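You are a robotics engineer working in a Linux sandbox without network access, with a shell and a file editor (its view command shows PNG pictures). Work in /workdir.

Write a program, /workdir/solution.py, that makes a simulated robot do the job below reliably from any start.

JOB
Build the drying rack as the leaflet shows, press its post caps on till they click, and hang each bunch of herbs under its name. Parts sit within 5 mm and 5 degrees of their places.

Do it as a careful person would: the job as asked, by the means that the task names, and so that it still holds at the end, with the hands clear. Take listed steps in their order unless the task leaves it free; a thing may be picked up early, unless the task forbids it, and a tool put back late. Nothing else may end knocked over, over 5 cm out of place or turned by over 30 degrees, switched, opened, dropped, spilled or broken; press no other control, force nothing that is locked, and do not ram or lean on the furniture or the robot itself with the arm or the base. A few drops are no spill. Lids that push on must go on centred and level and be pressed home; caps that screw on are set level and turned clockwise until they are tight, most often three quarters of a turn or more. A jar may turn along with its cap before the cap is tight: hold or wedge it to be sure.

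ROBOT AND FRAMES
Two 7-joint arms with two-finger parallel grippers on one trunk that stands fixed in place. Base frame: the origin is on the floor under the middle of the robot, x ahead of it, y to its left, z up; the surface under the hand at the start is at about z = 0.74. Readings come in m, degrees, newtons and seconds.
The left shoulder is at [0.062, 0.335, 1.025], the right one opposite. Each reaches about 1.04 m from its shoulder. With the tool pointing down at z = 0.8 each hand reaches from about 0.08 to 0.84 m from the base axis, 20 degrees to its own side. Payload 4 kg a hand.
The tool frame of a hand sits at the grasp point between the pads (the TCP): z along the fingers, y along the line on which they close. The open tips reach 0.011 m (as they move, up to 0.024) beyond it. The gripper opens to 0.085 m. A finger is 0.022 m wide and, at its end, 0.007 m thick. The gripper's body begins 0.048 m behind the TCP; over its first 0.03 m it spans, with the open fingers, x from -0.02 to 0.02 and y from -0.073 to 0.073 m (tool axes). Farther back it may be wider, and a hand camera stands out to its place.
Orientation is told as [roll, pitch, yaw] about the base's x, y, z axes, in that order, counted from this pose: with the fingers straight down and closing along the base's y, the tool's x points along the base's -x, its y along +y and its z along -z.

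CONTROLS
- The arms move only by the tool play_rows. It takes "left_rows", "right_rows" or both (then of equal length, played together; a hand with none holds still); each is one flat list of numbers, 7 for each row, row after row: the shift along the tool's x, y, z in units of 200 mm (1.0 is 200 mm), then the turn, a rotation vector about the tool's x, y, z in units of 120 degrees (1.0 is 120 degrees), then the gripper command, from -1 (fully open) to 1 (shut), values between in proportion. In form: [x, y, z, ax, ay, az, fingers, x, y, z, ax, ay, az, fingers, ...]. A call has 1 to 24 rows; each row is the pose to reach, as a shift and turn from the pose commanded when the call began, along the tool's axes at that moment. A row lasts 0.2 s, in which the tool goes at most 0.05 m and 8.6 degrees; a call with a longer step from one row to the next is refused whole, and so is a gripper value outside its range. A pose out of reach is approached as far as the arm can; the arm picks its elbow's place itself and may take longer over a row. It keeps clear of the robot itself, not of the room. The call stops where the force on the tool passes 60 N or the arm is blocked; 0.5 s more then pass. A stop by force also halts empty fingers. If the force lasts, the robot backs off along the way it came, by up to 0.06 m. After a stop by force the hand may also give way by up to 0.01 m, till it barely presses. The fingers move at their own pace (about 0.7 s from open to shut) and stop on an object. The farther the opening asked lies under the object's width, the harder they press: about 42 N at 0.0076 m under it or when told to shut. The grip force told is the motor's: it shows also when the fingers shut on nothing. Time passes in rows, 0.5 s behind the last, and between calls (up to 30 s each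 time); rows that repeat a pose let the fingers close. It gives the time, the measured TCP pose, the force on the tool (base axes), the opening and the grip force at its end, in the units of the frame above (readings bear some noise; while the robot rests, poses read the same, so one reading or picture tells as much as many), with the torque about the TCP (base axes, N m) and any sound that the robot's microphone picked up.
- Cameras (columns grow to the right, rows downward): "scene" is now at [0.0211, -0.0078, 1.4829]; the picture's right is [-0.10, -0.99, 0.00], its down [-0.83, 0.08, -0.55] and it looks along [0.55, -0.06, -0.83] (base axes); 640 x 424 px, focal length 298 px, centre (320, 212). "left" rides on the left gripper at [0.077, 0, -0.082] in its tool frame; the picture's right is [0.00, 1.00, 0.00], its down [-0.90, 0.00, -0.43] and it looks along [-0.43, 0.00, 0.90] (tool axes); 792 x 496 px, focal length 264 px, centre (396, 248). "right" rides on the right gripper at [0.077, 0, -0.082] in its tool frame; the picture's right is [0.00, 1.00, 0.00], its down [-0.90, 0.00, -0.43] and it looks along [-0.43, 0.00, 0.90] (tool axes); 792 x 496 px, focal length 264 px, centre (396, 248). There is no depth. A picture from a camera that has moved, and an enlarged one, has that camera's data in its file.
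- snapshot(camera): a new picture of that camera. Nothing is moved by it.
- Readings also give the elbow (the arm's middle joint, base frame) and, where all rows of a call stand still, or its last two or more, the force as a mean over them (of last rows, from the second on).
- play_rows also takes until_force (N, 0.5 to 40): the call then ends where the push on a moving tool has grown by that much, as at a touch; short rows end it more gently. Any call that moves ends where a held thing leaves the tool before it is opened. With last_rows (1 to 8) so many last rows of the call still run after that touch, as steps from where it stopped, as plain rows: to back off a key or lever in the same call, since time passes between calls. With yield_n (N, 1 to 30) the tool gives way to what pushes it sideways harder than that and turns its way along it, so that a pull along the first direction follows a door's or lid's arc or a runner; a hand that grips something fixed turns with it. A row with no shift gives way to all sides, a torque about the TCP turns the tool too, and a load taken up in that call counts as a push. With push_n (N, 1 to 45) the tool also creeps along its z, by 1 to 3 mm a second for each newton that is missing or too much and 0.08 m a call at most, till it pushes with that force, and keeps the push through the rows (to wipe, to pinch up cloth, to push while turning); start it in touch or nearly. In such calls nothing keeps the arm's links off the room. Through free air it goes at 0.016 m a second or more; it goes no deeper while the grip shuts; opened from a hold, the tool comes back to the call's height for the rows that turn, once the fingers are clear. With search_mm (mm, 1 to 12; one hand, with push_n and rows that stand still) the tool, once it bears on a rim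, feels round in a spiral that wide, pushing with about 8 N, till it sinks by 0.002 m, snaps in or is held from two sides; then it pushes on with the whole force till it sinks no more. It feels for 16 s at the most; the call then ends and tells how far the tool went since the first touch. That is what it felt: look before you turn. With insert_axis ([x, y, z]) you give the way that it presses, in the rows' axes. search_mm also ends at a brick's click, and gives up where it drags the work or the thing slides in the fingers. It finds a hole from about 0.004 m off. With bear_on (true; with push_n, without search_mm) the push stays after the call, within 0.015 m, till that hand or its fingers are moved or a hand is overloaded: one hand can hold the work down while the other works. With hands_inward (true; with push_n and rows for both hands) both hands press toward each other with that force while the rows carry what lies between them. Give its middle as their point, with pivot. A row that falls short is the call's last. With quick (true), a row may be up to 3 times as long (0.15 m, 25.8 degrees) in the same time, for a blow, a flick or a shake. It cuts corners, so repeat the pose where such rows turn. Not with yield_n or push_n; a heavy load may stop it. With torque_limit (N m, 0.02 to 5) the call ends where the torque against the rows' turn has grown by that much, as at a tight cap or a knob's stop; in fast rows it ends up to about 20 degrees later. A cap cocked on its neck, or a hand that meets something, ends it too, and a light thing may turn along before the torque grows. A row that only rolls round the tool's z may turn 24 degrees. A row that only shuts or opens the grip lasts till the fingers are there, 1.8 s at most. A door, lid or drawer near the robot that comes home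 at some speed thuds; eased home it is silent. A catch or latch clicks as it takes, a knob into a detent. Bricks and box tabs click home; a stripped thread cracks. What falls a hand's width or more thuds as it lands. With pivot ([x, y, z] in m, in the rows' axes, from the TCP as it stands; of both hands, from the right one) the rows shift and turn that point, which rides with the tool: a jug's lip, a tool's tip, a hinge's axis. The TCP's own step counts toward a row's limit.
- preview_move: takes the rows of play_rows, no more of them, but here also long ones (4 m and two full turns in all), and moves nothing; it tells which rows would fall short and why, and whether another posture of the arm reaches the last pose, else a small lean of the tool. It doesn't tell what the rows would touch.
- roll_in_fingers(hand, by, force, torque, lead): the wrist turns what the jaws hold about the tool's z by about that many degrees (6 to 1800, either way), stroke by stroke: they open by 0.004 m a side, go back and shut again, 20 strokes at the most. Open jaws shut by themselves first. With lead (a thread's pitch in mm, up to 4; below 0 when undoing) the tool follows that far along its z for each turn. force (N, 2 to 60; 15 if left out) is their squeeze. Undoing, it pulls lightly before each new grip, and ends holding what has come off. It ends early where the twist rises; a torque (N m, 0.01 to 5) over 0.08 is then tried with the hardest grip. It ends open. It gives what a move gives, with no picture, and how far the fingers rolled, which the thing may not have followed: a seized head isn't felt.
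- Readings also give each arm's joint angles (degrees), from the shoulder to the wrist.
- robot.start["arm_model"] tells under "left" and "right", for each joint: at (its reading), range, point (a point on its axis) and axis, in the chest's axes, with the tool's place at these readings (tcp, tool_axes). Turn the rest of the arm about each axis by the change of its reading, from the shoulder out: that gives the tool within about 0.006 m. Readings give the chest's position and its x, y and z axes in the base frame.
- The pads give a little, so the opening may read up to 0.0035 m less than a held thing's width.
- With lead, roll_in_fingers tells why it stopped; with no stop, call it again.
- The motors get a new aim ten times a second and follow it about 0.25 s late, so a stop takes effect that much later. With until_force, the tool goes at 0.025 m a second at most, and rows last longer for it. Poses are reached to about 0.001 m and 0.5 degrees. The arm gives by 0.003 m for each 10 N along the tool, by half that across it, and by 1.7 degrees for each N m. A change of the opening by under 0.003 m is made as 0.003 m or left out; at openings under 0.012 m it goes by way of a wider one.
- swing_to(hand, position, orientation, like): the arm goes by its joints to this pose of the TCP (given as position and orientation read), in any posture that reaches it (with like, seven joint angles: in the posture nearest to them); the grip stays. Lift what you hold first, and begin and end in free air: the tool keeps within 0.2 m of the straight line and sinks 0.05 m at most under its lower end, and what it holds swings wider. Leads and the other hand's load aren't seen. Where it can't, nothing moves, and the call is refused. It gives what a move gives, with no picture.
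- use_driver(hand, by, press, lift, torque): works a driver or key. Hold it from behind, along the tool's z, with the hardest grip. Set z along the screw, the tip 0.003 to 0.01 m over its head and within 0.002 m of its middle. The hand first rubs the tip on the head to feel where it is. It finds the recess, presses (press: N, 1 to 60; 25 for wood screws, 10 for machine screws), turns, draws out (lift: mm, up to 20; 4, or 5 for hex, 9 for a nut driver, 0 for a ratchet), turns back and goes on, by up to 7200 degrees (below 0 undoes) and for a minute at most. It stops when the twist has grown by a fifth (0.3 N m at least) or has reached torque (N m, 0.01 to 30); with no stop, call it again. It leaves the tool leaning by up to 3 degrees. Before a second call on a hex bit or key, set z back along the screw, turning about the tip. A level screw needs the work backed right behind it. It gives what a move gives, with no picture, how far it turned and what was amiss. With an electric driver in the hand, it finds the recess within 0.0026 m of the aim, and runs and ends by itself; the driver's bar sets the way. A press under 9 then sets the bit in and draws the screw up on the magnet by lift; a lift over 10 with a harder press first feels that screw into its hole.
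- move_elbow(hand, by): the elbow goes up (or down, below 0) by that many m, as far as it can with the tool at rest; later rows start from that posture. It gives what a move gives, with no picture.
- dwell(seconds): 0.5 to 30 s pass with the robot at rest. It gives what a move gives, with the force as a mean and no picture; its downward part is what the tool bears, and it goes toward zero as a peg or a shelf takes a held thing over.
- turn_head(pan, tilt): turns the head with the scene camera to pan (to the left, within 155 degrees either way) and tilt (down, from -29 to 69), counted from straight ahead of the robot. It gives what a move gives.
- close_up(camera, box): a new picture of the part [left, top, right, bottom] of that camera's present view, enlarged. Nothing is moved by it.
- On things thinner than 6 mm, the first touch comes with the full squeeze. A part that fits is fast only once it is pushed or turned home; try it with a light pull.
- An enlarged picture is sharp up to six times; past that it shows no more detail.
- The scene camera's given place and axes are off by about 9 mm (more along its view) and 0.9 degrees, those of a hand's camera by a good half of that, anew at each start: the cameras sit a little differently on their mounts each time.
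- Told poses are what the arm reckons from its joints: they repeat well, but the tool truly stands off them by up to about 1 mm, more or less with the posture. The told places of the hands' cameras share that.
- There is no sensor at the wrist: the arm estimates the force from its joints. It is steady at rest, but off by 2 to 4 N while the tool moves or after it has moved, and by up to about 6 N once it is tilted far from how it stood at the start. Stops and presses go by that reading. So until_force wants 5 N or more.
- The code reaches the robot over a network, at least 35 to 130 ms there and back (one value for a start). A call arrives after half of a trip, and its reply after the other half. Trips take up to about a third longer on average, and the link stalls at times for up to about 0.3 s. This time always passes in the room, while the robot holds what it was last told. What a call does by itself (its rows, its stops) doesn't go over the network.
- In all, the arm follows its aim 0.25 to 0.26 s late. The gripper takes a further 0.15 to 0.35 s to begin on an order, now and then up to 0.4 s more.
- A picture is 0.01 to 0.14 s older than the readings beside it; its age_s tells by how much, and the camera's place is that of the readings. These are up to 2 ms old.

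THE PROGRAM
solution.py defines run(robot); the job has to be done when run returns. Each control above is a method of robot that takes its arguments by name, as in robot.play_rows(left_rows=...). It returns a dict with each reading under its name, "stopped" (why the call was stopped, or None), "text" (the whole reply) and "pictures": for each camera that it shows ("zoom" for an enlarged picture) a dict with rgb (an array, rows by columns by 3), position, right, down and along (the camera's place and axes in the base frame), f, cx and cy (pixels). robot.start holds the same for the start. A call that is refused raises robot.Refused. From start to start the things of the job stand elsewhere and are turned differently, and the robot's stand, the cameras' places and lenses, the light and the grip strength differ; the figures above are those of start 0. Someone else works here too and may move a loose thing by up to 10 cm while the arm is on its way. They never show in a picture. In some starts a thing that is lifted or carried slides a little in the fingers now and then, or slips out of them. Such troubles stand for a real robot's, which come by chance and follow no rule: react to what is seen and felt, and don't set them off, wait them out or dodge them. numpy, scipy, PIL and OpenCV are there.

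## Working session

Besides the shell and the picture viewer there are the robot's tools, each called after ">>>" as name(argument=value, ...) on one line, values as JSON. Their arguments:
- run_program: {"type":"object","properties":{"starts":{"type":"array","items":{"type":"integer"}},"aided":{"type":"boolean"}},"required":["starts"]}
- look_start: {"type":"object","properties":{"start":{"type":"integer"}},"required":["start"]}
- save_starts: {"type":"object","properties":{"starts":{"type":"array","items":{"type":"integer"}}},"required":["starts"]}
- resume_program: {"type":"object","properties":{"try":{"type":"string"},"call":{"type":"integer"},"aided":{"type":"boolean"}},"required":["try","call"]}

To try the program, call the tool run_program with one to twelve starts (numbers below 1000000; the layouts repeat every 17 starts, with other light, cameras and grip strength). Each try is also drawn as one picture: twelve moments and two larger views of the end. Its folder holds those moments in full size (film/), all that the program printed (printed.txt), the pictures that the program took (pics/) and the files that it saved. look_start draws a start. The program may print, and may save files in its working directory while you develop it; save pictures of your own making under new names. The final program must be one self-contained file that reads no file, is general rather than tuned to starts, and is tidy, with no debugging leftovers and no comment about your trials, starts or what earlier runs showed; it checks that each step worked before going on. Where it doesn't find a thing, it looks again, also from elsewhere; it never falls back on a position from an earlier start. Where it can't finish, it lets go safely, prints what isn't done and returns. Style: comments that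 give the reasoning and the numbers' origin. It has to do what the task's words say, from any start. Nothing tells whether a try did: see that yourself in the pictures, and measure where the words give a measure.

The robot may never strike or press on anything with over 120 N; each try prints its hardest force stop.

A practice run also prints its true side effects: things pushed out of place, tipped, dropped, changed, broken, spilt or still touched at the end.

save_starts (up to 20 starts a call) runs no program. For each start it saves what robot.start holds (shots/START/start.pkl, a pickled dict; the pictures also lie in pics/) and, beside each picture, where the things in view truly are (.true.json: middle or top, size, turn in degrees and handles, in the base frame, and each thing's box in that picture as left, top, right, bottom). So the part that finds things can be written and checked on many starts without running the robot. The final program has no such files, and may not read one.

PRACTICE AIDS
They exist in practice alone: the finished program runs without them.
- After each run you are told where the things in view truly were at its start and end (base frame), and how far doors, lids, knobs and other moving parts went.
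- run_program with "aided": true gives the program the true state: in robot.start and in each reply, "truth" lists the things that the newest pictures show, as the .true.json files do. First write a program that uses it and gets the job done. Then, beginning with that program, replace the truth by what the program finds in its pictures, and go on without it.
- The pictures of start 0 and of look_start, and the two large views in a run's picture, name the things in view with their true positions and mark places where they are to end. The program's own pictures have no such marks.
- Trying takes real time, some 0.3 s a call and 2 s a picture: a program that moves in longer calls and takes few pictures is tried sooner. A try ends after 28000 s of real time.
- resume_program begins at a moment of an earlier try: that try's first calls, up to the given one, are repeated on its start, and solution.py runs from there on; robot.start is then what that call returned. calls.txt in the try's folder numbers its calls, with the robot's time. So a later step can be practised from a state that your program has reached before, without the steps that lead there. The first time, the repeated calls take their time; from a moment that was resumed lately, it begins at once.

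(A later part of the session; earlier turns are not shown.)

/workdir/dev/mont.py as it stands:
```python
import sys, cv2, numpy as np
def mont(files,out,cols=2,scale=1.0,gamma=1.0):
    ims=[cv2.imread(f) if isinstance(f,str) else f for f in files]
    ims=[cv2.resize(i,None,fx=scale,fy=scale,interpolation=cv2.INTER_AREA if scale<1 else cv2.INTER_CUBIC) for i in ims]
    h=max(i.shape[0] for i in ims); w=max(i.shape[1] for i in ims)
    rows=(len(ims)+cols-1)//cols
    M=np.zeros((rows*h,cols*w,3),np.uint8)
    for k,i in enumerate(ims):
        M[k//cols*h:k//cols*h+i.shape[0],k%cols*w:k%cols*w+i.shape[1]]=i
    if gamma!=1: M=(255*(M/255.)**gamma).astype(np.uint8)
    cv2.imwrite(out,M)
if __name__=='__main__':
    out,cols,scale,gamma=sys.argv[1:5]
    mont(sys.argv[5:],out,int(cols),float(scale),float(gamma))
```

```bash
cd /workdir; cat src/80_build.py
```

```text
# ---------------------------------------------------------------- building

class Builder(Handler):
    """Does the leaflet's steps."""

    def __init__(self, robot):
        super().__init__(robot)
        self.rack = Rack(self.bench)
        self.sited = False
        self.roomy = None  # the rack's pose at which every loose part was last known to stay in reach

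    def set_aside(self, part, site=None, keep_off=False):
        seats = self.rack.seats_for(part)
        self.lay_aside(part, self.rack.ways_in(seats[0], site), self.rack.seats.index(seats[-1]), keep_off)

    def free_both(self):
        for hand in self.hands:
            if hand.load:
                self.set_aside(hand.load)

    # ---- the base

    def find_front(self):
        """Looks for the pale lettering on the long side of the base that faces the robot more."""
        base = self.rack.base
        if base.T[:3, 1] @ base.middle < 0:
            base.T = base.T @ turn(Z, 180)
        for _ in range(2):
            camera = self.visit(apply(base.T, (0, -0.055, 0.009)), [base.T[:3, 1] - steep * Z for steep in (1, 1.7, 2.5)], 0.2)
            if camera:
                x, z = np.meshgrid(np.arange(-45, 45, 0.5), np.arange(4, 15, 0.5))
                points = apply(base.T, np.column_stack([x.ravel(), np.full(x.size, -55), z.ravel()]) * MM)
                light = colours([camera.look(points)], points, self.bench.shapes([base]))[:, 0]
                if np.isfinite(light).mean() > 0.4:
                    contrast = np.ptp(np.nanpercentile(light, (30, 95)))
                    note("lettering", contrast)  # dev
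                    base.T, base.checked = base.T @ turn(Z, 0 if contrast > 0.4 else 180), True
                    return
            base.T = base.T @ turn(Z, 180)
        raise Trouble("neither long side of the base can be seen")

    def place_base(self):
        """Slides the base to where both arms can build on it, with its front to the robot. Once
        it has been there, it is left unless it is 7 mm further off than that."""
        shoulders = [hand.chain.shoulder for hand in self.hands]
        for _ in range(12):
            base = self.rack.base
            if not base.checked:
                self.find_front()
            if unfitness(*base.T[:2, 3], heading(base.T[:, 0]), shoulders, -0.007 * self.sited) == 0:
                self.sited = True
                return self.rack.stands_at(base.T)
            path = slide_path(self.bench, base, shoulders)
            swept = np.any([self.bench.plan.outline(BASE, T, 2 * MM) for T in straight(path, 0.01, 3)], axis=0)
            held = [hand.load for hand in self.hands if hand.load]
            in_way = [p for p in held if p.kind is not RAIL] + [p for p in self.bench.loose() if (self.bench.covered([p], 0) & swept).any()]
            in_way = in_way or self.hemmed_in(base, path[-1])
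            note("path", len(path), path[-1][:2, 3], heading(path[-1][:, 0]), [p.kind.name for p in in_way])  # dev
            if in_way or not self.slide(base, path):
                if not in_way + held:
                    raise NoWay("no hand can slide the base")
                self.clear_away(min(in_way + held, key=lambda p: p.kind is RAIL), path[-1], binary_dilation(swept, iterations=3))
        raise NoWay("the base does not get to its place")

    def clear_away(self, part, site, swept):
        """Takes a part out of the base's way. The long rail seldom has a place to go before the
        posts are off the table, so one hand keeps it till then."""
        self.rack.reserve(site)
        if part.kind is RAIL and len(self.free_hands()) == 2:
            for hand in self.hands:
                for grasp in self.grasps(part, part.T, [hand])[:1]:
                    return self.take(part, grasp)
        with suppress(NoWay):  # failing that, it will have to be moved once more
            return self.set_aside(part, site, swept)
        self.lay_aside(part, keep_off=swept)

    def slide(self, base, path):
        """Draws the base along as much of the path as one grip allows, since it is too heavy to be
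        lifted by one end. Tells whether a free hand could."""
        for share in (1, 0.7, 0.45, 0.25):
            stretch = [shift(z=1 * MM) @ T for T in path[:max(2, round(share * len(path)))]]
            grasps = self.grasps(base, base.T, self.free_hands(), slide=stretch)
            if grasps:
                break
        else:
            return False
        hand, planned = grasps[0].hand, base.T
        self.take(base, grasps[0], [T @ inv(grasps[0].grip) for T in stretch])
        try:
            if apart(planned, base.T)[0] < 5 * MM:
                hand.follow([T @ inv(hand.grip) for T in stretch + [shift(z=-1 * MM) @ stretch[-1]]], 0.008, 2.0)
        finally:
            hand.let_go()
            self.rack.stands_at(base.T)
        base.tried.clear()
        self.find_rack()
        return True

    def find_rack(self):
        """Looks at the rack from before and above."""
        target = apply(self.rack.T, (0, 0, 0.08 if self.rack.built() else 0))
        out = unit(target * (1, 1, 0))
        for slopes_down in ((1.0, 1.7, 0.6), (3.0, 0.4)):
            camera = self.visit(target, [out - steep * Z for steep in slopes_down], 0.33)
            T = camera and self.rack.find(camera.look())
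            if T is not None:
                return self.rack.stands_at(T)
        if not self.rack.built():
            self.bench.lose(self.rack.base)
        raise Trouble("the rack can't be found")

    def make_room(self):
        """Moves the parts that no hand could get at once the rack stands beside them."""
        if self.roomy is not None and stride(self.roomy, self.rack.T, 0.012, 4) < 1:
            return
        roomy = self.rack.T
        for part in self.bench.loose():
            if not self.within_reach(part, also=self.bench.reserved[:self.rack.seats.index(self.rack.seats_for(part)[-1])]):
                try:
                    self.set_aside(part)
                except NoWay:  # there may be a way once a hand is free or other parts are gone
                    roomy = None
        self.roomy = roomy

    # ---- building a part in

    def watch(self, fitting):
        """Brings the other hand's camera to a side view of the joint, if that hand is free and
        can get there. A held part slips in the plane of the pads, which is best seen face on;
        30 degrees off that, the holes show too."""
        hand, seat = fitting.hand, fitting.seat
        steps = hand.chain.trace(hand.q, straight(fitting.course() + [fitting.tool(0) @ shift(z=-0.07)]))[0][:, 0]
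        obstacles = self.bench.obstacles(balls=hand.balls(steps[::2]).reshape(-1, 4))
        joints = apply(self.rack.T, seat.joints - 5 * MM * seat.way)
        holder = placed(hand_balls(hand.width), fitting.tool(seat.depth))[0]
        options = []
        for azimuth, steep in itertools.product(range(0, 360, 15), (0.2, 0.5, 0.9)):
            direction = unit(turn(Z, azimuth)[:3, 0] - steep * Z)
            eye = joints.mean(0) - 0.27 * direction
            covered = behind(holder, joints, eye).any() or any(
                hidden(shape.boxes, apply(inv(T), joints), apply(inv(T), eye)).any() for shape, T in self.bench.shapes())
            if not covered and direction @ fitting.way > 0.1:
                off = np.degrees(np.arccos(abs(direction @ hand.tool[:3, 1])))
                edge_on = max(0, 0.5 - direction @ fitting.way) * (seat.kind is BUNCH)  # its loop has to show open
                options.append((direction, ((off - 30) / 20) ** 2 + (edge_on / 0.2) ** 2))
        if not hand.other.load and options:
            fitting.watcher = self.point_camera(self.viewpoints(hand.other, joints.mean(0), options, 0.27, obstacles))
        note("watch", len(options), fitting.watcher and (inv(self.rack.T) @ fitting.watcher.place())[:3, 2])  # dev

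    def build_in(self, fitting):
        hand, seat = fitting.hand, fitting.seat
        self.travel(hand, fitting.course())
        self.watch(fitting)
        T = fitting.watcher and self.rack.find(fitting.watcher.look())
        if T is not None and stride(self.rack.T, T, 0.008, 3) > 1:
            self.rack.stands_at(T)
            raise Trouble("the rack has been moved")
        try:
            fitting.complete()
        except Trouble:
            if hand.load and not hand.emptied:
                raise
            hand.load = None  # it may have slipped into its seat
        if not fitting.holds() and not self.sits(fitting.part, seat):
            self.bench.lose(fitting.part)
            raise Trouble(f"{seat.name} did not stay in its place")
        fitting.part.seat = seat
        self.rack.stands_at(self.rack.T)

    def sits(self, part, seat):
        """Whether a close look of its own shows a part in a seat. It is tried from both sides of the front."""
        corners = apply(self.rack.T @ seat.T, seat.kind.corners)
        part.T = self.rack.T @ seat.T
        for side in (-1, 1):
            directions = [self.rack.T[:3, :3] @ (aside * side, 1, -steep) for steep in (0.4, 0.8) for aside in (0.4, 0.15)]
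            camera = self.visit(part.middle, directions, 0.25)
            if camera and self.rack.holds(part, seat, [camera.look(np.vstack([corners - 0.05, corners + 0.05]))]):
                return True
        return False

    def press_on(self, cap):
        """Presses down a cap that stands on its post. The shut fingers bear flat on it, with their
        tips or their side, so that the rack isn't pushed sideways. Push fits take up to 30 N."""
        dome = pose(apply(self.rack.T @ cap.seat.T, CAP_HEIGHT * MM * Z))
        touches = DOWN @ shift(z=-tip_reach(0)), turn(Y, -89) @ shift(0.011, 0, 0.012 - tip_reach(0))
        courses = [[shift(z=up) @ dome @ turn(Z, yaw) @ touch for up in (0.04, -0.005)]
                   for yaw in range(0, 360, 30) for touch in touches]
        obstacles = self.bench.obstacles([cap])
        options = [(hand.ease(course, obstacles), hand, course) for hand in self.hands for course in courses
                   if obstacles.gap(placed(hand_balls(0), course)).min() > 8 * MM]
        for _, hand, course in sorted(options, key=lambda option: option[0])[:4]:
            note("press", hand.name, _, course[0][:3, 2])  # dev
            with suppress(NoWay):
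                hand.fingers(0)
                self.travel(hand, course)
                hand.hone(shift(z=0.012) @ course[-1], tolerance=1 * MM)
                cap.clicked = hand.press(-Z, 35)
                hand.go(course[0])
                break
        if not cap.clicked:
            self.find_rack()
            if not self.sits(cap, cap.seat):
                self.bench.lose(cap)
            raise Trouble(f"{cap.seat.name} has not clicked")

    def offer(self, hand, seat):
        """Builds in the part that a hand holds, or else lays it down to be taken anew."""
        part = hand.load
        if hand.other.load:
            with suppress(NoWay):  # its camera is wanted, but it can be done without
                return self.set_aside(hand.other.load)
        fitting = min((Fitting(self.rack, hand, seat, turned) for turned in seat.turns), key=Fitting.ease)
        part.fittings += 1
        if part.fittings <= 2 and np.isfinite(fitting.ease()):
            return self.build_in(fitting)
        part.balked.append(hand)
        self.set_aside(part)

    def fetch(self, seat):
        """Takes the handiest part for a seat, or first lays one where it can be taken the right way."""
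        parts = [p for p in self.bench.loose() if seat in self.rack.seats_for(p)]
        options = [(grasp, part) for part in parts
                   for grasp in self.grasps(part, part.T, self.free_hands(), self.rack.ways_in(seat), True)[:1]]
        grasp, part = min(options, key=lambda option: option[0].cost, default=(None, None))
        if grasp and len(part.tried) < 3:
            note("fill", seat.name, grasp.hand.name, grasp.cost, part.middle)  # dev
            return self.take(part, grasp)
        if len(self.free_hands()) < 2:
            return self.free_both()
        for part in sorted(parts, key=lambda p: len(p.tried)):
            with suppress(NoWay):
                return self.set_aside(part)
        raise NoWay(f"no hand can get at {seat.name}")

    def advance(self):
        """Does whatever comes next, going by how things stand."""
        for hand in self.hands:
            if hand.emptied:
                part, hand.load = hand.load, None
                part.T = hand.tool @ hand.grip
                self.bench.lose(part)
        if not self.surveyed:
            self.survey()
        self.recover()
        if self.rack.astray:
            self.find_rack()
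        seat = self.rack.undone()[0]
        if not self.rack.built():
            self.place_base()
        elif len(self.rack.built()) < 5:  # it may have been moved; a screen will cover the grips on it
            with suppress(NoWay):
                self.place_base()
        for hand in self.hands:
            if hand.load and seat in self.rack.seats_for(hand.load):
                return self.offer(hand, seat)
        if seat.kind is not POST:
            self.free_both()
        for part in self.rack.built():
            if part.seat is seat:
                return self.press_on(part)
        self.make_room()
        self.fetch(seat)

    def inspect(self):
        """Looks the finished rack over from the front. A part that this view leaves in doubt gets
        a closer look, and if it isn't there, its seat is open again."""
        target, back = apply(self.rack.T, (0, 0, 0.16)), self.rack.T[:3, 1]
        camera = self.visit(target, [back - steep * Z for steep in (0.4, 0.7, 0.2)], 0.35)
        views = [camera.look(apply(self.rack.T, list(itertools.product((-0.17, 0.17), (-0.06, 0.06), (0, 0.3)))))] if camera else []
        T = self.rack.find(views[0]) if views else None
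        if T is None:
            self.find_rack()
        else:
            self.rack.stands_at(T)
        for part in self.rack.built():
            if not self.rack.holds(part, part.seat, views) and not self.sits(part, part.seat):
                self.bench.lose(part)
                raise Trouble(f"{part.seat.name} has left its place")

    def work(self):
        """Fills the seats one by one. After a mishap the next step starts from what is then seen."""
        steps, mishap = Counter(), "the parts can't be taken the right way round"
        while True:
            checkpoint(self)  # dev
            undone = tuple(self.rack.undone())
            steps[undone[:1]] += 1
            if steps[undone[:1]] > 16:  # a seat takes two or three steps if all goes well
                raise Trouble(mishap)
            try:
                if not undone:
                    return self.inspect()
                self.advance()
            except Trouble as trouble:
                note("TROUBLE", trouble)  # dev
                mishap = str(trouble)
                self.rack.astray |= isinstance(trouble, Astray)

    def stand_down(self):
        """Lays down whatever the hands hold, and takes them clear of the rack."""
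        for hand in self.hands:
            with suppress(Trouble):
                if hand.load:
                    self.lay_aside(hand.load)
            with suppress(Trouble):
                if hand.load:  # no free place is in reach, so it goes down where it is
                    hand.feel((self.bench.level - hand.tool[2, 3]) * Z, 6, 4 * MM)
                    hand.let_go()
        for hand in self.hands + self.hands[:1]:  # the first may have to wait for the second
            with suppress(Trouble):
                self.park(hand)


def run(robot):
    builder = Builder(robot)
    try:
        builder.work()
        print("The rack is built and the herbs are hung.")
    except Trouble as trouble:
        print(f"Gave up: {trouble}. Not done: " + (", ".join(seat.name for seat in builder.rack.undone()) or "the last check") + ".")
    builder.stand_down()
```

```bash
cd /workdir; cat src/25_parts.py src/30_fit.py
```

```text
# The sizes are in mm, measured on the parts in close pictures. The rack's frame is the base's:
# x along it, y to the back, z up from its underside. The lettered side is its front.
POST_X = 135           # sockets, screen ears and rail holes from the middle
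SOCKET_TOP = 34
SOCKET_FLOOR = 4
POST_SHOULDER = 241    # from the post's foot, as are the next two
POST_TIP = 270
KEY_HOLES = (52, 94)   # middles of the 9 x 13 holes for the 8 x 12 keys
RAIL_HEIGHT = 18
CAP_HEIGHT = 28
PEG_PITCH = 39
PEG_TIP = 49           # from the rail's middle line; the knob is its last 6 mm
LOOP = 14.1            # from the middle of a bunch's diamond loop to its corners


def base_shape():
    s = Shape()
    s.box((-160, -55, 0), (160, 55, 18.5))
    for x in (-POST_X, POST_X):
        s.collar(x, 44, 20.8, 18.5, SOCKET_TOP, without=[(2, 0)])
    return s.done()


def post_shape():
    """Its foot is at the origin and its key holes run along y."""
    s = Shape()
    s.box((-10, -10, 0), (10, 10, POST_SHOULDER))
    s.rod((0, 0, POST_SHOULDER), (0, 0, POST_TIP - 3), 6)
    s.rod((0, 0, POST_TIP - 3), (0, 0, POST_TIP), 6, 3.5)
    s.ring((0, 0, POST_TIP), X, Y, 3.5, 8)
    s.solid((-4.5, -4.5, POST_SHOULDER), (4.5, 4.5, POST_TIP))
    for z, side in itertools.product(KEY_HOLES, (-1, 1)):
        s.mouth((0, 10 * side, z), 4.5 * X, 6.4 * Z, side * Y)
    return s.done()


def screen_shape():
    s = Shape()
    s.box_edges((-113, -45, 0), (113, 45, 16))
    s.mouth((0, 0, 16), 105 * X, 37 * Y, Z)
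    for side in (-1, 1):
        s.solid((-113, 45 * side, 0), (113, 37 * side, 16))
        s.solid((114 * side, -45, 0), (105 * side, 45, 16))
        s.collar(POST_X * side, 42, 22.5, 0, 16, without=[(0, int(side < 0))])
        s.mouth((POST_X * side, 0, 0), 11.25 * X, 11.25 * Y, -Z)
    return s.done()


def peg_x(index):
    return (index - 2.5) * PEG_PITCH


def rail_shape():
    """Its pegs point to the front, each under a 37 x 17 label."""
    s = Shape()
    s.box((-152, -12, 0), (152, 12, RAIL_HEIGHT))
    for side, z in itertools.product((-1, 1), (0, RAIL_HEIGHT)):
        s.ring((POST_X * side, 0, z), X, Y, 6.5)
    for x in map(peg_x, range(6)):
        s.rod((x, -12, 9), (x, 6 - PEG_TIP, 9), 2.9)
        s.rod((x, 6 - PEG_TIP, 9), (x, 3.5 - PEG_TIP, 9), 3, 4.8)
        s.rod((x, 2.5 - PEG_TIP, 9), (x, -PEG_TIP, 9), 4.8, 2.8)
        s.solid((x - 2.2, -12, 6.8), (x + 2.2, -PEG_TIP, 11.2))
        corners = np.array([(-1, -1, 0), (1, -1, 0), (1, 1, 0), (-1, 1, 0)]) * (18.5, 8.5, 0) + (x, 0, RAIL_HEIGHT)
        for i in range(4):
            s.line(corners[i - 1], corners[i])
    return s.done()


def key_shape():
    """Its shaft runs along y from the origin, where the head begins. The tip tapers sideways only."""
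    s = Shape()
    s.box((-10, -29, -6), (10, 0, 6))
    s.box((-4, 0, -6), (4, 37, 6), without=[(1, 0), (1, 1)])
    s.solid((-1.6, 37, -6), (1.6, 42, 6))
    for a in (-1, 1):
        s.line((-1.6, 42, 6 * a), (1.6, 42, 6 * a), Y, a * Z)
        s.line((1.6 * a, 42, -6), (1.6 * a, 42, 6))
        for b in (-1, 1):
            s.line((4 * a, 37, 6 * b), (1.6 * a, 42, 6 * b), a * X, b * Z)
    return s.done()


def cap_shape():
    """Its mouth is at the origin and its dome at +z."""
    s = Shape()
    profile = ((0, 11), (15, 11), (19, 10.3), (23, 8.4), (26, 5.5))
    for (z0, r0), (z1, r1) in zip(profile, profile[1:]):
        s.rod((0, 0, z0), (0, 0, z1), r0, r1)
    s.ring((0, 0, 0), X, Y, 10.8)
    s.ring((0, 0, 0), X, Y, 6.3, 12)
    s.solid((-9.8, -4.5, 0), (9.8, 4.5, 19))
    s.solid((-4.5, -9.8, 0), (4.5, 9.8, 19))
    s.solid((-7.6, -7.6, 0), (7.6, 7.6, 20))
    s.solid((-4, -4, 0), (4, 4, 27))
    return s.done()


def bunch_shape():
    """The middle of its loop is the origin; it hangs along -z, and a peg passes along y."""
    s = Shape()
    corners = LOOP * np.array([X, Z, -X, -Z])
    for i in range(4):
        s.rod(corners[i - 1], corners[i], 1.35)
    s.rod((0, 0, -36), (0, 0, -19), 6.2)      # the twine
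    s.rod((0, 0, -19), (0, 0, -13.5), 4.5)    # the stems' ends
    s.solid((-4.3, -4.3, -50), (4.3, 4.3, -14))
    s.solid((-8, -7, -70), (8, 7, -50))
    s.solid((-13, -11, -104), (13, 11, -70))
    return s.done()


def pad_shape(opening):
    """What a hand's own camera sees of its 22 x 37.5 pads, in the tool frame: the dark inner
    faces and the pale strips beside them."""
    s = Shape()
    y, z = opening / 2 / MM, tip_reach(opening) / MM
    for side in (-1, 1):
        s.line((-11, side * y, z - 3), (-11, side * y, z - 37))
        s.line((-8, side * y, z), (8, side * y, z))
        for out in (1.1, 6.3):
            s.line((11, side * (y + out), z - 3), (11, side * (y + out), z - 37))
        s.line((11, side * (y + 1.5), z - 37.5), (11, side * (y + 6), z - 37.5))
    return s.done()


class Kind:
    """A kind of part: its shape, how many the kit has, its outer bulk (boxes, mm), its tone
    and the ways it can lie on the table, the usual one first."""

    def __init__(self, name, shape, count, bulk, tone, lies):
        self.name, self.shape, self.count, self.tone = name, shape, count, tone
        self.bulk = np.sort(np.array(bulk, float), axis=1) * MM
        self.corners = np.array([c for lo, hi in self.bulk for c in itertools.product(*zip(lo, hi))])
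        self.middle = (self.corners.min(0) + self.corners.max(0)) / 2
        self.length = np.ptp(self.corners, axis=0).max()
        self.balls = self.filled()
        self.rests = [shift(z=-apply(R, self.corners - self.middle)[:, 2].min()) @ R @ pose(-self.middle) for R in lies]

    def filled(self):
        """The bulk filled with balls (x, y, z, radius), for keeping it clear while it is carried."""
        balls = []
        for lo, hi in self.bulk:
            radius = max((hi - lo).min() / 2, 6 * MM)
            steps = [np.linspace(a + radius, b - radius, int((b - a) / radius / 2.5) + 1) if b - a > 2.6 * radius
                     else [(a + b) / 2] for a, b in zip(lo, hi)]
            balls += [(*c, 1.3 * radius) for c in itertools.product(*steps)]
        return np.array(balls)


FLAT = np.eye(4)
BASE = Kind("base", base_shape(), 1, [[(-160, -55, 0), (160, 55, 18.5)], [(-157, -22, 18), (-113, 22, 34)],
                                      [(113, -22, 18), (157, 22, 34)]], "dark", [FLAT])
POST = Kind("post", post_shape(), 2, [[(-10, -10, 0), (10, 10, 241)], [(-6, -6, 241), (6, 6, 270)]], "light",
            [turn(Y, 90), turn(X, 90)])
SCREEN = Kind("screen", screen_shape(), 2,
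              [[(-113, -45, 0), (113, -37, 16)], [(-113, 37, 0), (113, 45, 16)], [(-113, -45, 0), (-105, 45, 16)],
               [(105, -45, 0), (113, 45, 16)], [(-156, -21, 0), (-113, 21, 16)], [(113, -21, 0), (156, 21, 16)]],
              "light", [FLAT])
RAIL = Kind("rail", rail_shape(), 1, [[(-152, -12, 0), (152, 12, 18)]]
            + [[(peg_x(i) - 4, -PEG_TIP, 5), (peg_x(i) + 4, -12, 13)] for i in range(6)], "light", [FLAT])
KEY = Kind("key", key_shape(), 4, [[(-10, -29, -6), (10, 0, 6)], [(-4, 0, -6), (4, 42, 6)]], "dark", [FLAT])
CAP = Kind("cap", cap_shape(), 2, [[(-11, -11, 0), (11, 11, 20)], [(-7, -7, 20), (7, 7, 28)]], "dark", [turn(X, 90)])
BUNCH = Kind("bunch", bunch_shape(), 6, [[(-15, -12, -108), (15, 12, -68)], [(-9, -8, -68), (9, 8, -48)],
                                         [(-6, -6, -48), (6, 6, -14)], [(-15, -1, -14), (15, 1, 16)]], "herb", [turn(X, 90)])
KINDS = (SCREEN, BASE, RAIL, POST, BUNCH, KEY, CAP)  # large first: their outlines hold look-alikes of the small


# ---------------------------------------------------------------- pictures and edge fitting

def camera_pose(picture):
    axes = np.array([picture["right"], picture["down"], picture["along"]]).T
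    return pose(picture["position"], Rotation.from_matrix(axes).as_matrix())


def unblocked(points, eye):
    return np.zeros(len(points), bool)


class View:
    """A picture with its camera. mount corrects the camera's told place; blocked tells which
    points the robot itself hides."""

    def __init__(self, camera, picture, mount=np.eye(4), blocked=unblocked):
        self.camera, self.blocked = camera, blocked
        self.T = camera_pose(picture) @ mount
        self.f, self.centre = picture["f"], np.array([picture["cx"], picture["cy"]]) - 0.5
        self.smooth = cv2.GaussianBlur(np.asarray(picture["rgb"], np.float32), (0, 0), 0.7)
        self.size = np.array(self.smooth.shape[1::-1])

    @property
    def eye(self):
        return self.T[:3, 3]

    def project(self, points, T=None):
        """Pixels and depths of points, for the camera at T if given."""
        c = apply(inv(self.T if T is None else T), points)
        return self.f * c[..., :2] / np.maximum(c[..., 2:], 1e-3) + self.centre, c[..., 2]

    def shows(self, points, border=3):
        uv, depth = self.project(points)
        seen = (depth > 0.03) & (uv > border).all(-1) & (uv < self.size - 1 - border).all(-1)
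        seen[seen] = ~self.blocked(points[seen], self.eye)
        return seen

    def at(self, image, uv):
        """Values of an image of this view at any array of pixels."""
        flat = uv.reshape(-1, 2).astype(np.float32)
        count = len(flat)
        flat = np.resize(flat, (count // 1000 + 1, 1000, 2))  # OpenCV limits a map's sides
        values = cv2.remap(image, flat, None, cv2.INTER_LINEAR, borderMode=cv2.BORDER_REPLICATE)
        return values.reshape(flat.size // 2, -1)[:count].reshape(uv.shape[:-1] + image.shape[2:])


class Edges:
    """Short pieces of a shape's visible edges in one view, each with the picture's edge
    strength along a line across it, out to reach (m at the part) on either side."""

    STEPS = 41  # samples on each line

    def __init__(self, view, shape, T, reach, others=(), keep=None):
        self.view = view
        eye = apply(inv(T), view.eye)
        a, b = shape.edges(eye)
        # Pieces of about 10 pixels, but 2 to 8 mm: long enough to average the grain away.
        piece = np.clip(10 * np.linalg.norm((a + b) / 2 - eye, axis=1) / view.f, 2 * MM, 8 * MM)
        counts = np.maximum(1, np.linalg.norm(b - a, axis=1) // piece).astype(int)
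        edge = np.repeat(np.arange(len(a)), counts)
        part = np.concatenate([(np.arange(n) + 0.5) / n for n in counts])
        half = ((b - a) / counts[:, None] * 0.35)[edge]
        points = a[edge] + part[:, None] * (b - a)[edge]
        if keep is not None:
            points, half = points[keep(points)], half[keep(points)]
        world = apply(T, points)
        seen = view.shows(world, 6)
        seen[seen] = ~hidden(shape.boxes, (points + 1.2 * MM * unit(eye - points))[seen], eye, 0.25 * MM)
        for other, place in others:
            near = apply(inv(place), world[seen] + 1.2 * MM * unit(view.eye - world[seen]))
            seen[seen] = ~hidden(other.boxes, near, apply(inv(place), view.eye))
        uv, depth = view.project(world)
        along = view.project(apply(T, points + half))[0] - uv
        seen &= np.linalg.norm(along, axis=1) > 0.14 * view.f * np.linalg.norm(half, axis=1) / np.abs(depth)
        self.points, self.uv, along = points[seen], uv[seen], along[seen]
        self.normal = unit(along)[:, ::-1] * (1, -1)
        self.pixel = depth[seen] / view.f  # size of a pixel at each piece, m
        self.step = np.maximum(reach / self.pixel / (self.STEPS // 2), 0.25)  # pixels
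        self.strength = self.profiles(along) if seen.any() else np.zeros((0, self.STEPS))

    def profiles(self, along):
        offsets = np.arange(self.STEPS) - self.STEPS // 2
        line = self.uv[:, None] + (self.step[:, None] * offsets)[..., None] * self.normal[:, None]
        gap = (np.maximum(self.step, 1.0)[:, None] * self.normal)[:, None]
        ahead, behind = (sum(self.view.at(self.view.smooth, line + t * along[:, None] + side)
                             for t in np.linspace(-1, 1, 5)) / 5 for side in (gap, -gap))
        # Taken relative to the light about it, an edge is as strong in the shade as in the sun.
        r, g, b = ((ahead - behind) / (ahead.mean(1, keepdims=True) + 14)).transpose(2, 0, 1)
        return np.sqrt(((r + g + b) / 3) ** 2 + (r - b) ** 2 + (g - (r + b) / 2) ** 2)

    def offsets(self, T, camera):
        """Where the pieces fall on their lines (pixels) for these poses of part and camera."""
        uv = self.view.project(apply(T, self.points), camera)[0]
        return np.sum((uv - self.uv) * self.normal, axis=1)

    def nearest(self, offsets, width):
        """The edge that best suits each piece, as an offset, with a weight from 0 to 1. Strong
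        edges count more, and those further off than width (m) less."""
        g = self.strength
        mid = g[:, 1:-1]
        peak = (mid > g[:, :-2]) & (mid >= g[:, 2:])
        fine = 0.5 * (g[:, :-2] - g[:, 2:]) / np.minimum(g[:, :-2] - 2 * mid + g[:, 2:], -1e-6)
        place = (np.arange(1, self.STEPS - 1) - self.STEPS // 2 + np.clip(fine, -1, 1)) * self.step[:, None]
        width = np.maximum(width / self.pixel, 0.7)[:, None]
        worth = peak * mid ** 2 / (mid ** 2 + 0.12 ** 2) / (1 + ((place - offsets[:, None]) / width) ** 2) ** 2
        best = worth.argmax(1)[:, None]
        return np.take_along_axis(place, best, 1)[:, 0], np.take_along_axis(worth, best, 1)[:, 0]

    @property
    def noise(self):
        """Scatter of a measured edge in pixels: a third of a pixel, and 0.15 mm for its easing."""
        return np.hypot(0.35, 0.15 * MM / self.pixel)


def slopes(function, count):
    """Derivatives at zero of a function of so many small numbers."""
    value = function(np.zeros(count))
    return np.array([function(1e-5 * e) - value for e in np.eye(count)]).T / 1e-5


def best_offset(edges, J, sigma):
    """Searches the range that sigma allows for the change of pose that lays most pieces on
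    edges. Plain descent would settle on whichever edge happens to be next."""
    rng = np.random.default_rng(0)
    strength = np.vstack([e.strength for e in edges]).astype(np.float32)
    rows = np.arange(0, len(J), 1 + len(J) // 500)
    strength = strength / (strength + 0.2)
    J = (J / np.concatenate([e.step for e in edges])[:, None])[rows]
    best = np.zeros(len(sigma))
    for scale, blur in ((1.0, 2.0), (0.4, 1.3), (0.15, 0.8)):
        smooth = cv2.GaussianBlur(strength, (13, 1), blur, borderType=cv2.BORDER_CONSTANT)
        tries = best + np.vstack([0 * best, rng.normal(size=(1200, len(sigma))) * sigma * scale])
        index = np.clip(np.rint(tries @ J.T).astype(int) + Edges.STEPS // 2, 0, Edges.STEPS - 1)
        score = smooth[rows, index].mean(1) * (1 - 0.01 * np.sum((tries / sigma) ** 2, axis=1))
        best = tries[score.argmax()]
    return best


class Guess:
    """A pose that fit() may improve: T may be off by sigma along and about the axes of frame.
    With a shape it is a part's pose, and keep may choose the edges to go by. Without one it is
    the correction of a camera's place, in the camera's own axes."""

    def __init__(self, shape, T, sigma, frame, keep=None):
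        self.shape, self.T, self.sigma, self.frame, self.keep = shape, T, np.maximum(sigma, 1e-6), frame, keep
        self.shown = 0    # how many pieces of its edges are in view
        self.share = 0.0  # of these, how many were found where the pose puts them
        self.score = 0.0  # the same as a sum, to choose between poses that show more or fewer edges

    def at(self, x):
        return self.frame @ twist(x) @ inv(self.frame) @ self.T

    def reach(self):
        """How far its edges may lie from where they are expected."""
        points = 0.7 * Z[None] if self.shape is None else apply(self.T, self.shape.edges(Z)[0])
        if self.keep is not None:
            points = points[self.keep(apply(inv(self.T), points))]
        lever = np.linalg.norm(apply(inv(self.frame), points), axis=1).max(initial=0)
        return 2.5 * max(self.sigma[:3].max(), lever * self.sigma[3:].max())


def fit(guesses, views, others=(), cameras=None):
    """Moves the guesses till their edges match the views. others are (shape, pose) of things
    that may hide them; cameras maps a camera to the guess of its correction."""
    cameras = cameras or {}
    unknowns = list(guesses) + list(cameras.values())
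    slot = {id(u): slice(6 * i, 6 * i + 6) for i, u in enumerate(unknowns)}
    sigma = np.concatenate([u.sigma for u in unknowns])
    x = np.zeros(len(sigma))
    told = {id(v): v.T for v in views}

    def eye(view, x):
        camera = cameras.get(view.camera)
        return told[id(view)] if camera is None else told[id(view)] @ camera.at(x[slot[id(camera)]])

    def offsets(guess, edges, x):
        return edges.offsets(guess.at(x[slot[id(guess)]]), eye(edges.view, x))

    def measure(reach):
        """All edge pieces, with how each moves with the unknowns."""
        pieces, rows = [], []
        for view in views:
            view.T = eye(view, x)
            for g in guesses:
                rest = list(others) + [(o.shape, o.at(x[slot[id(o)]])) for o in guesses if o is not g]
                edges = Edges(view, g.shape, g.at(x[slot[id(g)]]), reach(g), rest, g.keep)
                if len(edges.uv):
                    J = np.zeros((len(edges.uv), len(x)))
                    for u in filter(None, (g, cameras.get(view.camera))):
                        spot = np.eye(len(x))[slot[id(u)]]
                        J[:, slot[id(u)]] = slopes(lambda d: offsets(g, edges, x + d @ spot), 6)
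                    pieces.append((g, edges))
                    rows.append(J)
        return pieces, np.vstack(rows or [np.zeros((0, len(x)))])

    def search(group, reach):
        pieces, J = measure(reach)
        for u in group:
            mine = np.abs(J[:, slot[id(u)]]).sum(1) > 0
            ends = np.cumsum([len(e.uv) for _, e in pieces])
            edges = [e for (_, e), end in zip(pieces, ends) if mine[end - 1]]
            if edges:
                x[slot[id(u)]] += best_offset(edges, J[mine][:, slot[id(u)]], u.sigma)

    loose = [c for c in cameras.values() if c.reach() > 3 * MM]
    if loose:
        search(loose, lambda g: min(max(c.reach() for c in loose), 45 * MM))
    search(guesses, lambda g: np.clip(g.reach(), 2 * MM, 20 * MM))
    found = {}
    for reach in (3 * MM, 1.5 * MM):
        pieces, J = measure(lambda g: reach)
        if not pieces:
            break
        noise = np.concatenate([e.noise for _, e in pieces])
        for width in np.geomspace(reach / 3, 0.35 * MM, 4):
            now = [offsets(g, e, x) for g, e in pieces]
            found = {(id(g), id(e)): e.nearest(o, width) for (g, e), o in zip(pieces, now)}
            place, weight = np.hstack(list(found.values()))
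            # Neighbouring pieces share their errors, so four count as one against the prior.
            w = weight / noise ** 2 / 4
            x += np.linalg.solve(J.T * w @ J + np.diag(sigma ** -2), J.T @ (w * (place - np.concatenate(now))) - x / sigma ** 2)
    for view in views:
        view.T = eye(view, x)
    for u in unknowns:
        weights = np.concatenate([w for (owner, _), (_, w) in found.items() if owner == id(u)] or [[]])
        u.T, u.shown = u.at(x[slot[id(u)]]), len(weights)
        u.share, u.score = np.sum(weights > 0.25) / max(u.shown, 8), np.sum(weights - 0.3)
```

```bash
cd /workdir; cat src/35_find.py; ls runs/027_start103 | head -30; ls runs/027_start103/pics | tail -30; cat dev/pic.py
```

```text
# ---------------------------------------------------------------- finding parts on the table

TABLE = 0.74   # the height that the task gives; the survey refines it
LIKELY = 0.47  # parts in plain view score 0.6 to 0.95, and look-alikes under 0.45


def tones(view):
    """The picture as brightness, warmth (red over blue) and green, in logarithms and relative
    to the table, which cancels the light's strength and cast. The table's colour is the
    commonest one that a camera first sees at table height ahead of the robot."""
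    if not hasattr(view, "tones"):
        r, g, b = np.log(view.smooth + 14).transpose(2, 0, 1)
        colour = np.dstack([(r + g + b) / 3, r - b, g - (r + b) / 2])
        if view.camera.table is None:
            points = Plan((0.4, -0.5), (0.9, 0.5), 0.01).points(TABLE)
            sample = view.at(colour, view.project(points[view.shows(points)])[0])
            alike = cdist(sample[::10, 1:], sample[:, 1:]) < 0.06
            view.camera.table = np.median(sample[alike[alike.sum(1).argmax()]], axis=0)
        sample = colour[::3, ::3].reshape(-1, 3)
        sample = sample[sample[:, 0] > np.log(55)]  # the black fingers have no colour to speak of
        table = sample[np.abs(sample[:, 1:] - view.camera.table[1:]).max(1) < 0.06]
        view.tones = colour - (np.median(table, axis=0) if len(table) > 1000 else view.camera.table)
        # Shade moves the table's colour by up to 0.1; the palest flowers lie 0.3 from it.
        view.things = np.clip((np.hypot(view.tones[..., 1], 1.6 * view.tones[..., 2]) - 0.11) / 0.12, 0, 1)
        view.wood = np.clip((view.tones[..., 1] - 0.25) / 0.2, 0, 1)  # wood is 0.6 to 0.8 warmer
    return view.tones


def colours(views, points, shapes=(), of="tones"):
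    """The tones (or the share of things other than bare table) at points, averaged over the
    views that show them; NaN where none does."""
    total, count = 0.0, np.zeros(len(points))
    for view in views:
        tones(view)
        seen = view.shows(points)
        for shape, T in shapes:
            seen[seen] = ~hidden(shape.boxes, apply(inv(T), points[seen]), apply(inv(T), view.eye))
        weight = seen / np.sum((points - view.eye) ** 2, axis=1) ** 2  # near views are the sharper
        values = view.at(getattr(view, of), view.project(points)[0]).reshape(len(points), -1)
        total, count = total + weight[:, None] * values, count + weight
    return total / np.where(count > 0, count, np.nan)[:, None]


def average(values, otherwise):
    values = values[np.isfinite(values).all(1)]
    return values.mean(0) if len(values) >= 3 else np.full(values.shape[1], otherwise)


class Plan:
    """A grid over the table, seen from above: rows along x, columns along y."""

    def __init__(self, lo, hi, cell):
        self.lo, self.cell = np.array(lo[:2], float), cell
        self.shape = tuple(np.ceil((np.array(hi[:2]) - self.lo) / cell).astype(int) + 1)

    def point(self, index, z=0.0):
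        index = np.asarray(index, float)
        return np.concatenate([self.lo + index * self.cell, np.full(index.shape[:-1] + (1,), z)], axis=-1)

    def points(self, z):
        return self.point(np.indices(self.shape).reshape(2, -1).T, z)

    def index(self, points):
        return (np.asarray(points)[..., :2] - self.lo) / self.cell

    def footprint(self, boxes, T, margin=0.0):
        mask = np.zeros(self.shape, np.uint8)
        for lo, hi in boxes:
            corners = apply(T, list(itertools.product(*zip(lo - margin, hi + margin))))
            hull = cv2.convexHull(np.rint(16 * self.index(corners)[:, ::-1]).astype(np.int32))
            cv2.fillConvexPoly(mask, hull, 1, cv2.LINE_8, 4)
        return mask > 0

    def outline(self, kind, T, margin=0.0):
        return binary_fill_holes(self.footprint(kind.bulk, T, margin))


def hull(mask):
    outline = cv2.convexHull(np.argwhere(mask)[:, ::-1].astype(np.int32))
    return cv2.fillConvexPoly(np.zeros(mask.shape, np.uint8), outline, 1) > 0


def centred(kind, cell):
    """A grid about the origin that holds a part at any turn."""
    half = np.ceil((kind.length / 2 * 1.1 + 0.02) / cell) * cell
    return Plan((-half, -half), (half - cell / 2, half - cell / 2), cell)


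def template(kind, T, cell):
    """A part's plan at T as weights: the part sums to 1, a band of table round it to -1."""
    plan = centred(kind, cell)
    inside = plan.footprint(kind.shape.boxes, T, -cell / 3)
    filled = binary_fill_holes(plan.footprint(kind.bulk if kind is not BUNCH else kind.shape.boxes, T))
    gap = distance_transform_edt(~filled) * cell
    band = (gap > 3 * MM) & (gap < 11 * MM)
    return (inside / inside.sum() - band / band.sum()).astype(np.float32)


def candidates(kind, rest, plan, things, level, count):
    """The poses at which a part's plan best matches the map of things, which is NaN off the table."""
    off, things = binary_dilation(np.isnan(things), iterations=3), np.nan_to_num(things, nan=1.0)
    step = 3 if kind.length > 0.2 else 10
    best, yaws = np.full(plan.shape, -1.0, np.float32), np.zeros(plan.shape)
    for yaw in range(0, 360, step):
        score = cv2.filter2D(things, -1, template(kind, turn(Z, yaw) @ rest, plan.cell), borderType=cv2.BORDER_REPLICATE)
        yaws[score > best] = yaw
        best = np.maximum(best, score)
    found, best[off] = [], -1
    while len(found) < count and best.max() > 0.35:
        index = np.unravel_index(best.argmax(), best.shape)
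        found.append(pose(plan.point(index, level)) @ turn(Z, yaws[index]))
        best[plan.outline(kind, found[-1] @ rest, 8 * MM)] = -1
        best[index] = -1
    return found


def lying(kind, T, mm, degrees, height=0.7, tilt=0.15):
    """The guess for a part that lies on the table. A bunch has no flat face to lie level on."""
    height, tilt = (max(height, 2.0), 3.0) if kind is BUNCH else (height, tilt)
    return Guess(kind.shape, T, spread((mm, mm, height), (tilt, tilt, degrees)), pose(apply(T, kind.middle)))


def likeness(kind, T, views, others=()):
    """How well the pictures show this part lying at T, from 0 to 1: it must cover its place
    in its own tone, with bare table about it."""
    rng = np.random.default_rng(0)
    boxes = kind.shape.boxes
    sizes = np.cbrt(np.prod(boxes[:, 1] - boxes[:, 0], axis=1))  # so that pegs and tenons have a say
    picked = boxes[rng.choice(len(boxes), 300, p=sizes / sizes.sum())]
    inner = apply(T, picked[:, 0] + rng.uniform(0.15, 0.85, (300, 3)) * (picked[:, 1] - picked[:, 0]))
    corners = apply(T, kind.corners)
    plan = Plan(corners.min(0) - 0.012, corners.max(0) + 0.012, 2 * MM)
    gap = distance_transform_edt(~plan.outline(kind, T)) * plan.cell
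    band = plan.point(np.argwhere((gap > 3 * MM) & (gap < 8 * MM)), corners[:, 2].min())
    cover = colours(views, inner, others, "things")
    if np.isfinite(cover).mean() < 0.25:
        return 0.0
    about = colours(views, band, list(others) + [(kind.shape, T)], "things" if kind is BUNCH else "wood")
    bare = 1 - average(about, 1.0)[0]
    light, warmth, green = np.nanmedian(colours(views, inner, others), axis=0)
    # Walnut is 0.3 to 0.9 darker than the table, the pale wood about as bright. Glare may pale either.
    amiss = {"dark": sum((light > -0.1, warmth < 0.35, green > 0.03)), "light": sum((light < -0.3, warmth < 0.35)),
             "herb": 9 * (stems(T, views) < 0.06)}[kind.tone]
    return average(cover, 0.0)[0] * bare * 0.75 ** amiss


def patch(T, x, y, z):
    """Points that fill a box (ranges in mm) of a part at T."""
    return apply(T, np.array(list(itertools.product(*(np.linspace(*r, 6) for r in (x, y, z))))) * MM)


def stems(T, views):
    """How green a bunch at T is between its twine and its flowers."""
    return average(colours(views, patch(T, (-3, 3), (-3, 3), (-60, -42))), 0.0)[2]


def flowers(T, views):
    return average(colours(views, patch(T, (-9, 9), (-4, 4), (-100, -78))), 0.0)


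def labels(T, views):
    return np.array([average(colours(views, patch(T, peg_x(i) + np.array([-15, 15]), (-6, 6), (RAIL_HEIGHT,) * 2)), 0.0)
                     for i in range(6)])


def settle(kind, T, views, others, mm, **leeway):
    """A score from 0 to 1 for a part lying within some mm of T, and its fitted guess."""
    guess = lying(kind, T, mm, mm / 2 if kind.length > 0.2 else 10 if kind is CAP else 5, **leeway)
    fit([guess], views, others)
    return likeness(kind, guess.T, views, others) * (0.5 + 0.5 * guess.share), guess


def look_alikes(kind, T):
    """The poses that a part at T may be mistaken for, with T first: from afar a post's foot is
    hardly told from its top, or a cap's mouth from its dome or side."""
    middle = pose(apply(T, kind.middle))
    yaws = {POST: (0, 180), RAIL: (0, 180), CAP: range(0, 360, 30)}.get(kind, (0,))
    return [middle @ turn(Z, yaw) @ inv(middle) @ T for yaw in yaws]


def spot(kind, rests, views, plan, things, level, others, count):
    """The poses of up to count parts of a kind, the likeliest first. things is the map of what
    is still unexplained, and others are the (shape, pose) of the parts already known."""
    found = []
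    for rest in rests:
        for place in candidates(kind, rest, plan, things, level, count + 2):
            tries = [settle(kind, T, views, others, 3.0) for T in look_alikes(kind, place @ rest)]
            found.append(max(tries, key=lambda t: t[0]))
    note(kind.name, np.array(sorted((f[0] for f in found), reverse=True)))  # dev
    distinct = []
    for score, guess in sorted(found, key=lambda t: -t[0]):
        middle = apply(guess.T, kind.middle)
        # A long part that runs out of the pictures would match anywhere along its length.
        whole = np.any([view.shows(apply(guess.T, kind.corners)) for view in views], axis=0).mean() > 0.85
        if score > LIKELY and whole and all(np.linalg.norm(apply(U, kind.middle) - middle) > 0.02 for U in distinct):
            distinct.append(guess.T)
    return distinct[:count]


def reconcile(views, points):
    """For each hand's camera, the turn about its TCP that makes the views agree best on where
    among these points things lie. It is rough, but unlike edges it has no false rests."""
    cameras = list(dict.fromkeys(v.camera for v in views))
    seen = np.array([v.shows(points, 10) for v in views])
    blurred = [cv2.GaussianBlur(v.things, (0, 0), 2.5) for v in views]

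    def turns(x):
        return {c: inv(c.on_tool) @ twist(np.r_[0, 0, 0, r]) @ c.on_tool for c, r in zip(cameras, x.reshape(-1, 3))}

    def mismatch(x):
        maps = np.array([v.at(b, v.project(points, v.T @ turns(x)[v.camera])[0]) for v, b in zip(views, blurred)])
        return (maps - (maps * seen).sum(0) / np.maximum(seen.sum(0), 1))[seen]

    x, step = np.zeros(3 * len(cameras)), np.radians(0.2)
    for _ in range(8):
        J = np.array([mismatch(x + e) - mismatch(x - e) for e in step * np.eye(len(x))]).T / (2 * step)
        x -= np.linalg.lstsq(J, mismatch(x), rcond=None)[0]
    return turns(x)


def calibrate_on_pads(camera, views):
    """The shift of a hand's camera that lays the open pads where it sees them. Its place is told to
    about 3 mm across its view and 6 mm along it."""
    views = [copy.copy(view) for view in views if view.camera is camera]
    for view in views:
        view.T, view.blocked = camera.on_tool, unblocked
    shape, origin = pad_shape(camera.hand.width), np.eye(4)
    shifts = itertools.product((-5, 0, 5), (-5, 0, 5), (-14, -7, 0, 7, 14))
    tries = [Guess(shape, pose(camera.on_tool[:3, :3] @ s * MM), spread(2.5, 0), origin) for s in shifts]
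    for pads in tries:
        fit([pads], views)
    pads = Guess(shape, max(tries, key=lambda guess: guess.score).T, spread(1, 0), origin)
    fit([pads], views)
    note("pads", pads.share, pads.shown, pads.T[:3, 3] / MM)  # dev
    return inv(camera.on_tool) @ inv(pads.T) @ camera.on_tool


calls.txt
film
film.png
fit_0032.jpg
fit_0034.jpg
fit_0038.jpg
fit_0043.jpg
fit_0048.jpg
fit_0051.jpg
fit_0055.jpg
fit_0070.jpg
fit_0072.jpg
fit_0076.jpg
fit_0080.jpg
fit_0084.jpg
fit_0089.jpg
fit_0092.jpg
fit_0096.jpg
fit_0110.jpg
fit_0112.jpg
fit_0115.jpg
fit_0119.jpg
fit_0122.jpg
fit_0126.jpg
fit_0138.jpg
fit_0140.jpg
fit_0144.jpg
fit_0148.jpg
fit_0153.jpg
fit_0156.jpg
534_zoom.json
534_zoom.png
537_left.json
537_left.png
540_zoom.json
540_zoom.png
543_left.json
543_left.png
547_zoom.json
547_zoom.png
550_left.json
550_left.png
554_zoom.json
554_zoom.png
557_left.json
557_left.png
560_zoom.json
560_zoom.png
563_left.json
563_left.png
566_zoom.json
566_zoom.png
569_left.json
569_left.png
572_zoom.json
572_zoom.png
575_left.json
575_left.png
579_zoom.json
579_zoom.png
"""pic.py out scale cols run:call ... : montage of the pictures taken at these calls"""
exec(open('/workdir/dev/replay.py').read())
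fs=[]
for a in sys.argv[4:]:
    d,c=a.split(':'); P=pictures_of('/workdir/runs/'+d)
    for k in c.split(','): fs.append(P[int(k)]['file'])
os.system(f'python3 /workdir/dev/mont.py {sys.argv[1]} {sys.argv[3]} {sys.argv[2]} 0.8 '+' '.join(fs))
```

```bash
cd /workdir; python3 dev/pic.py pics/m.png 0.6 3 027_start103:462,466,471,474,480,505; tail -40 runs/027_start103/printed.txt | cut -c1-250
```

```text
real 1104 cpu 203 calls 529 {'t': 1001.3, 'pics': 186, 'base': 0, 'troubles': 13}
```

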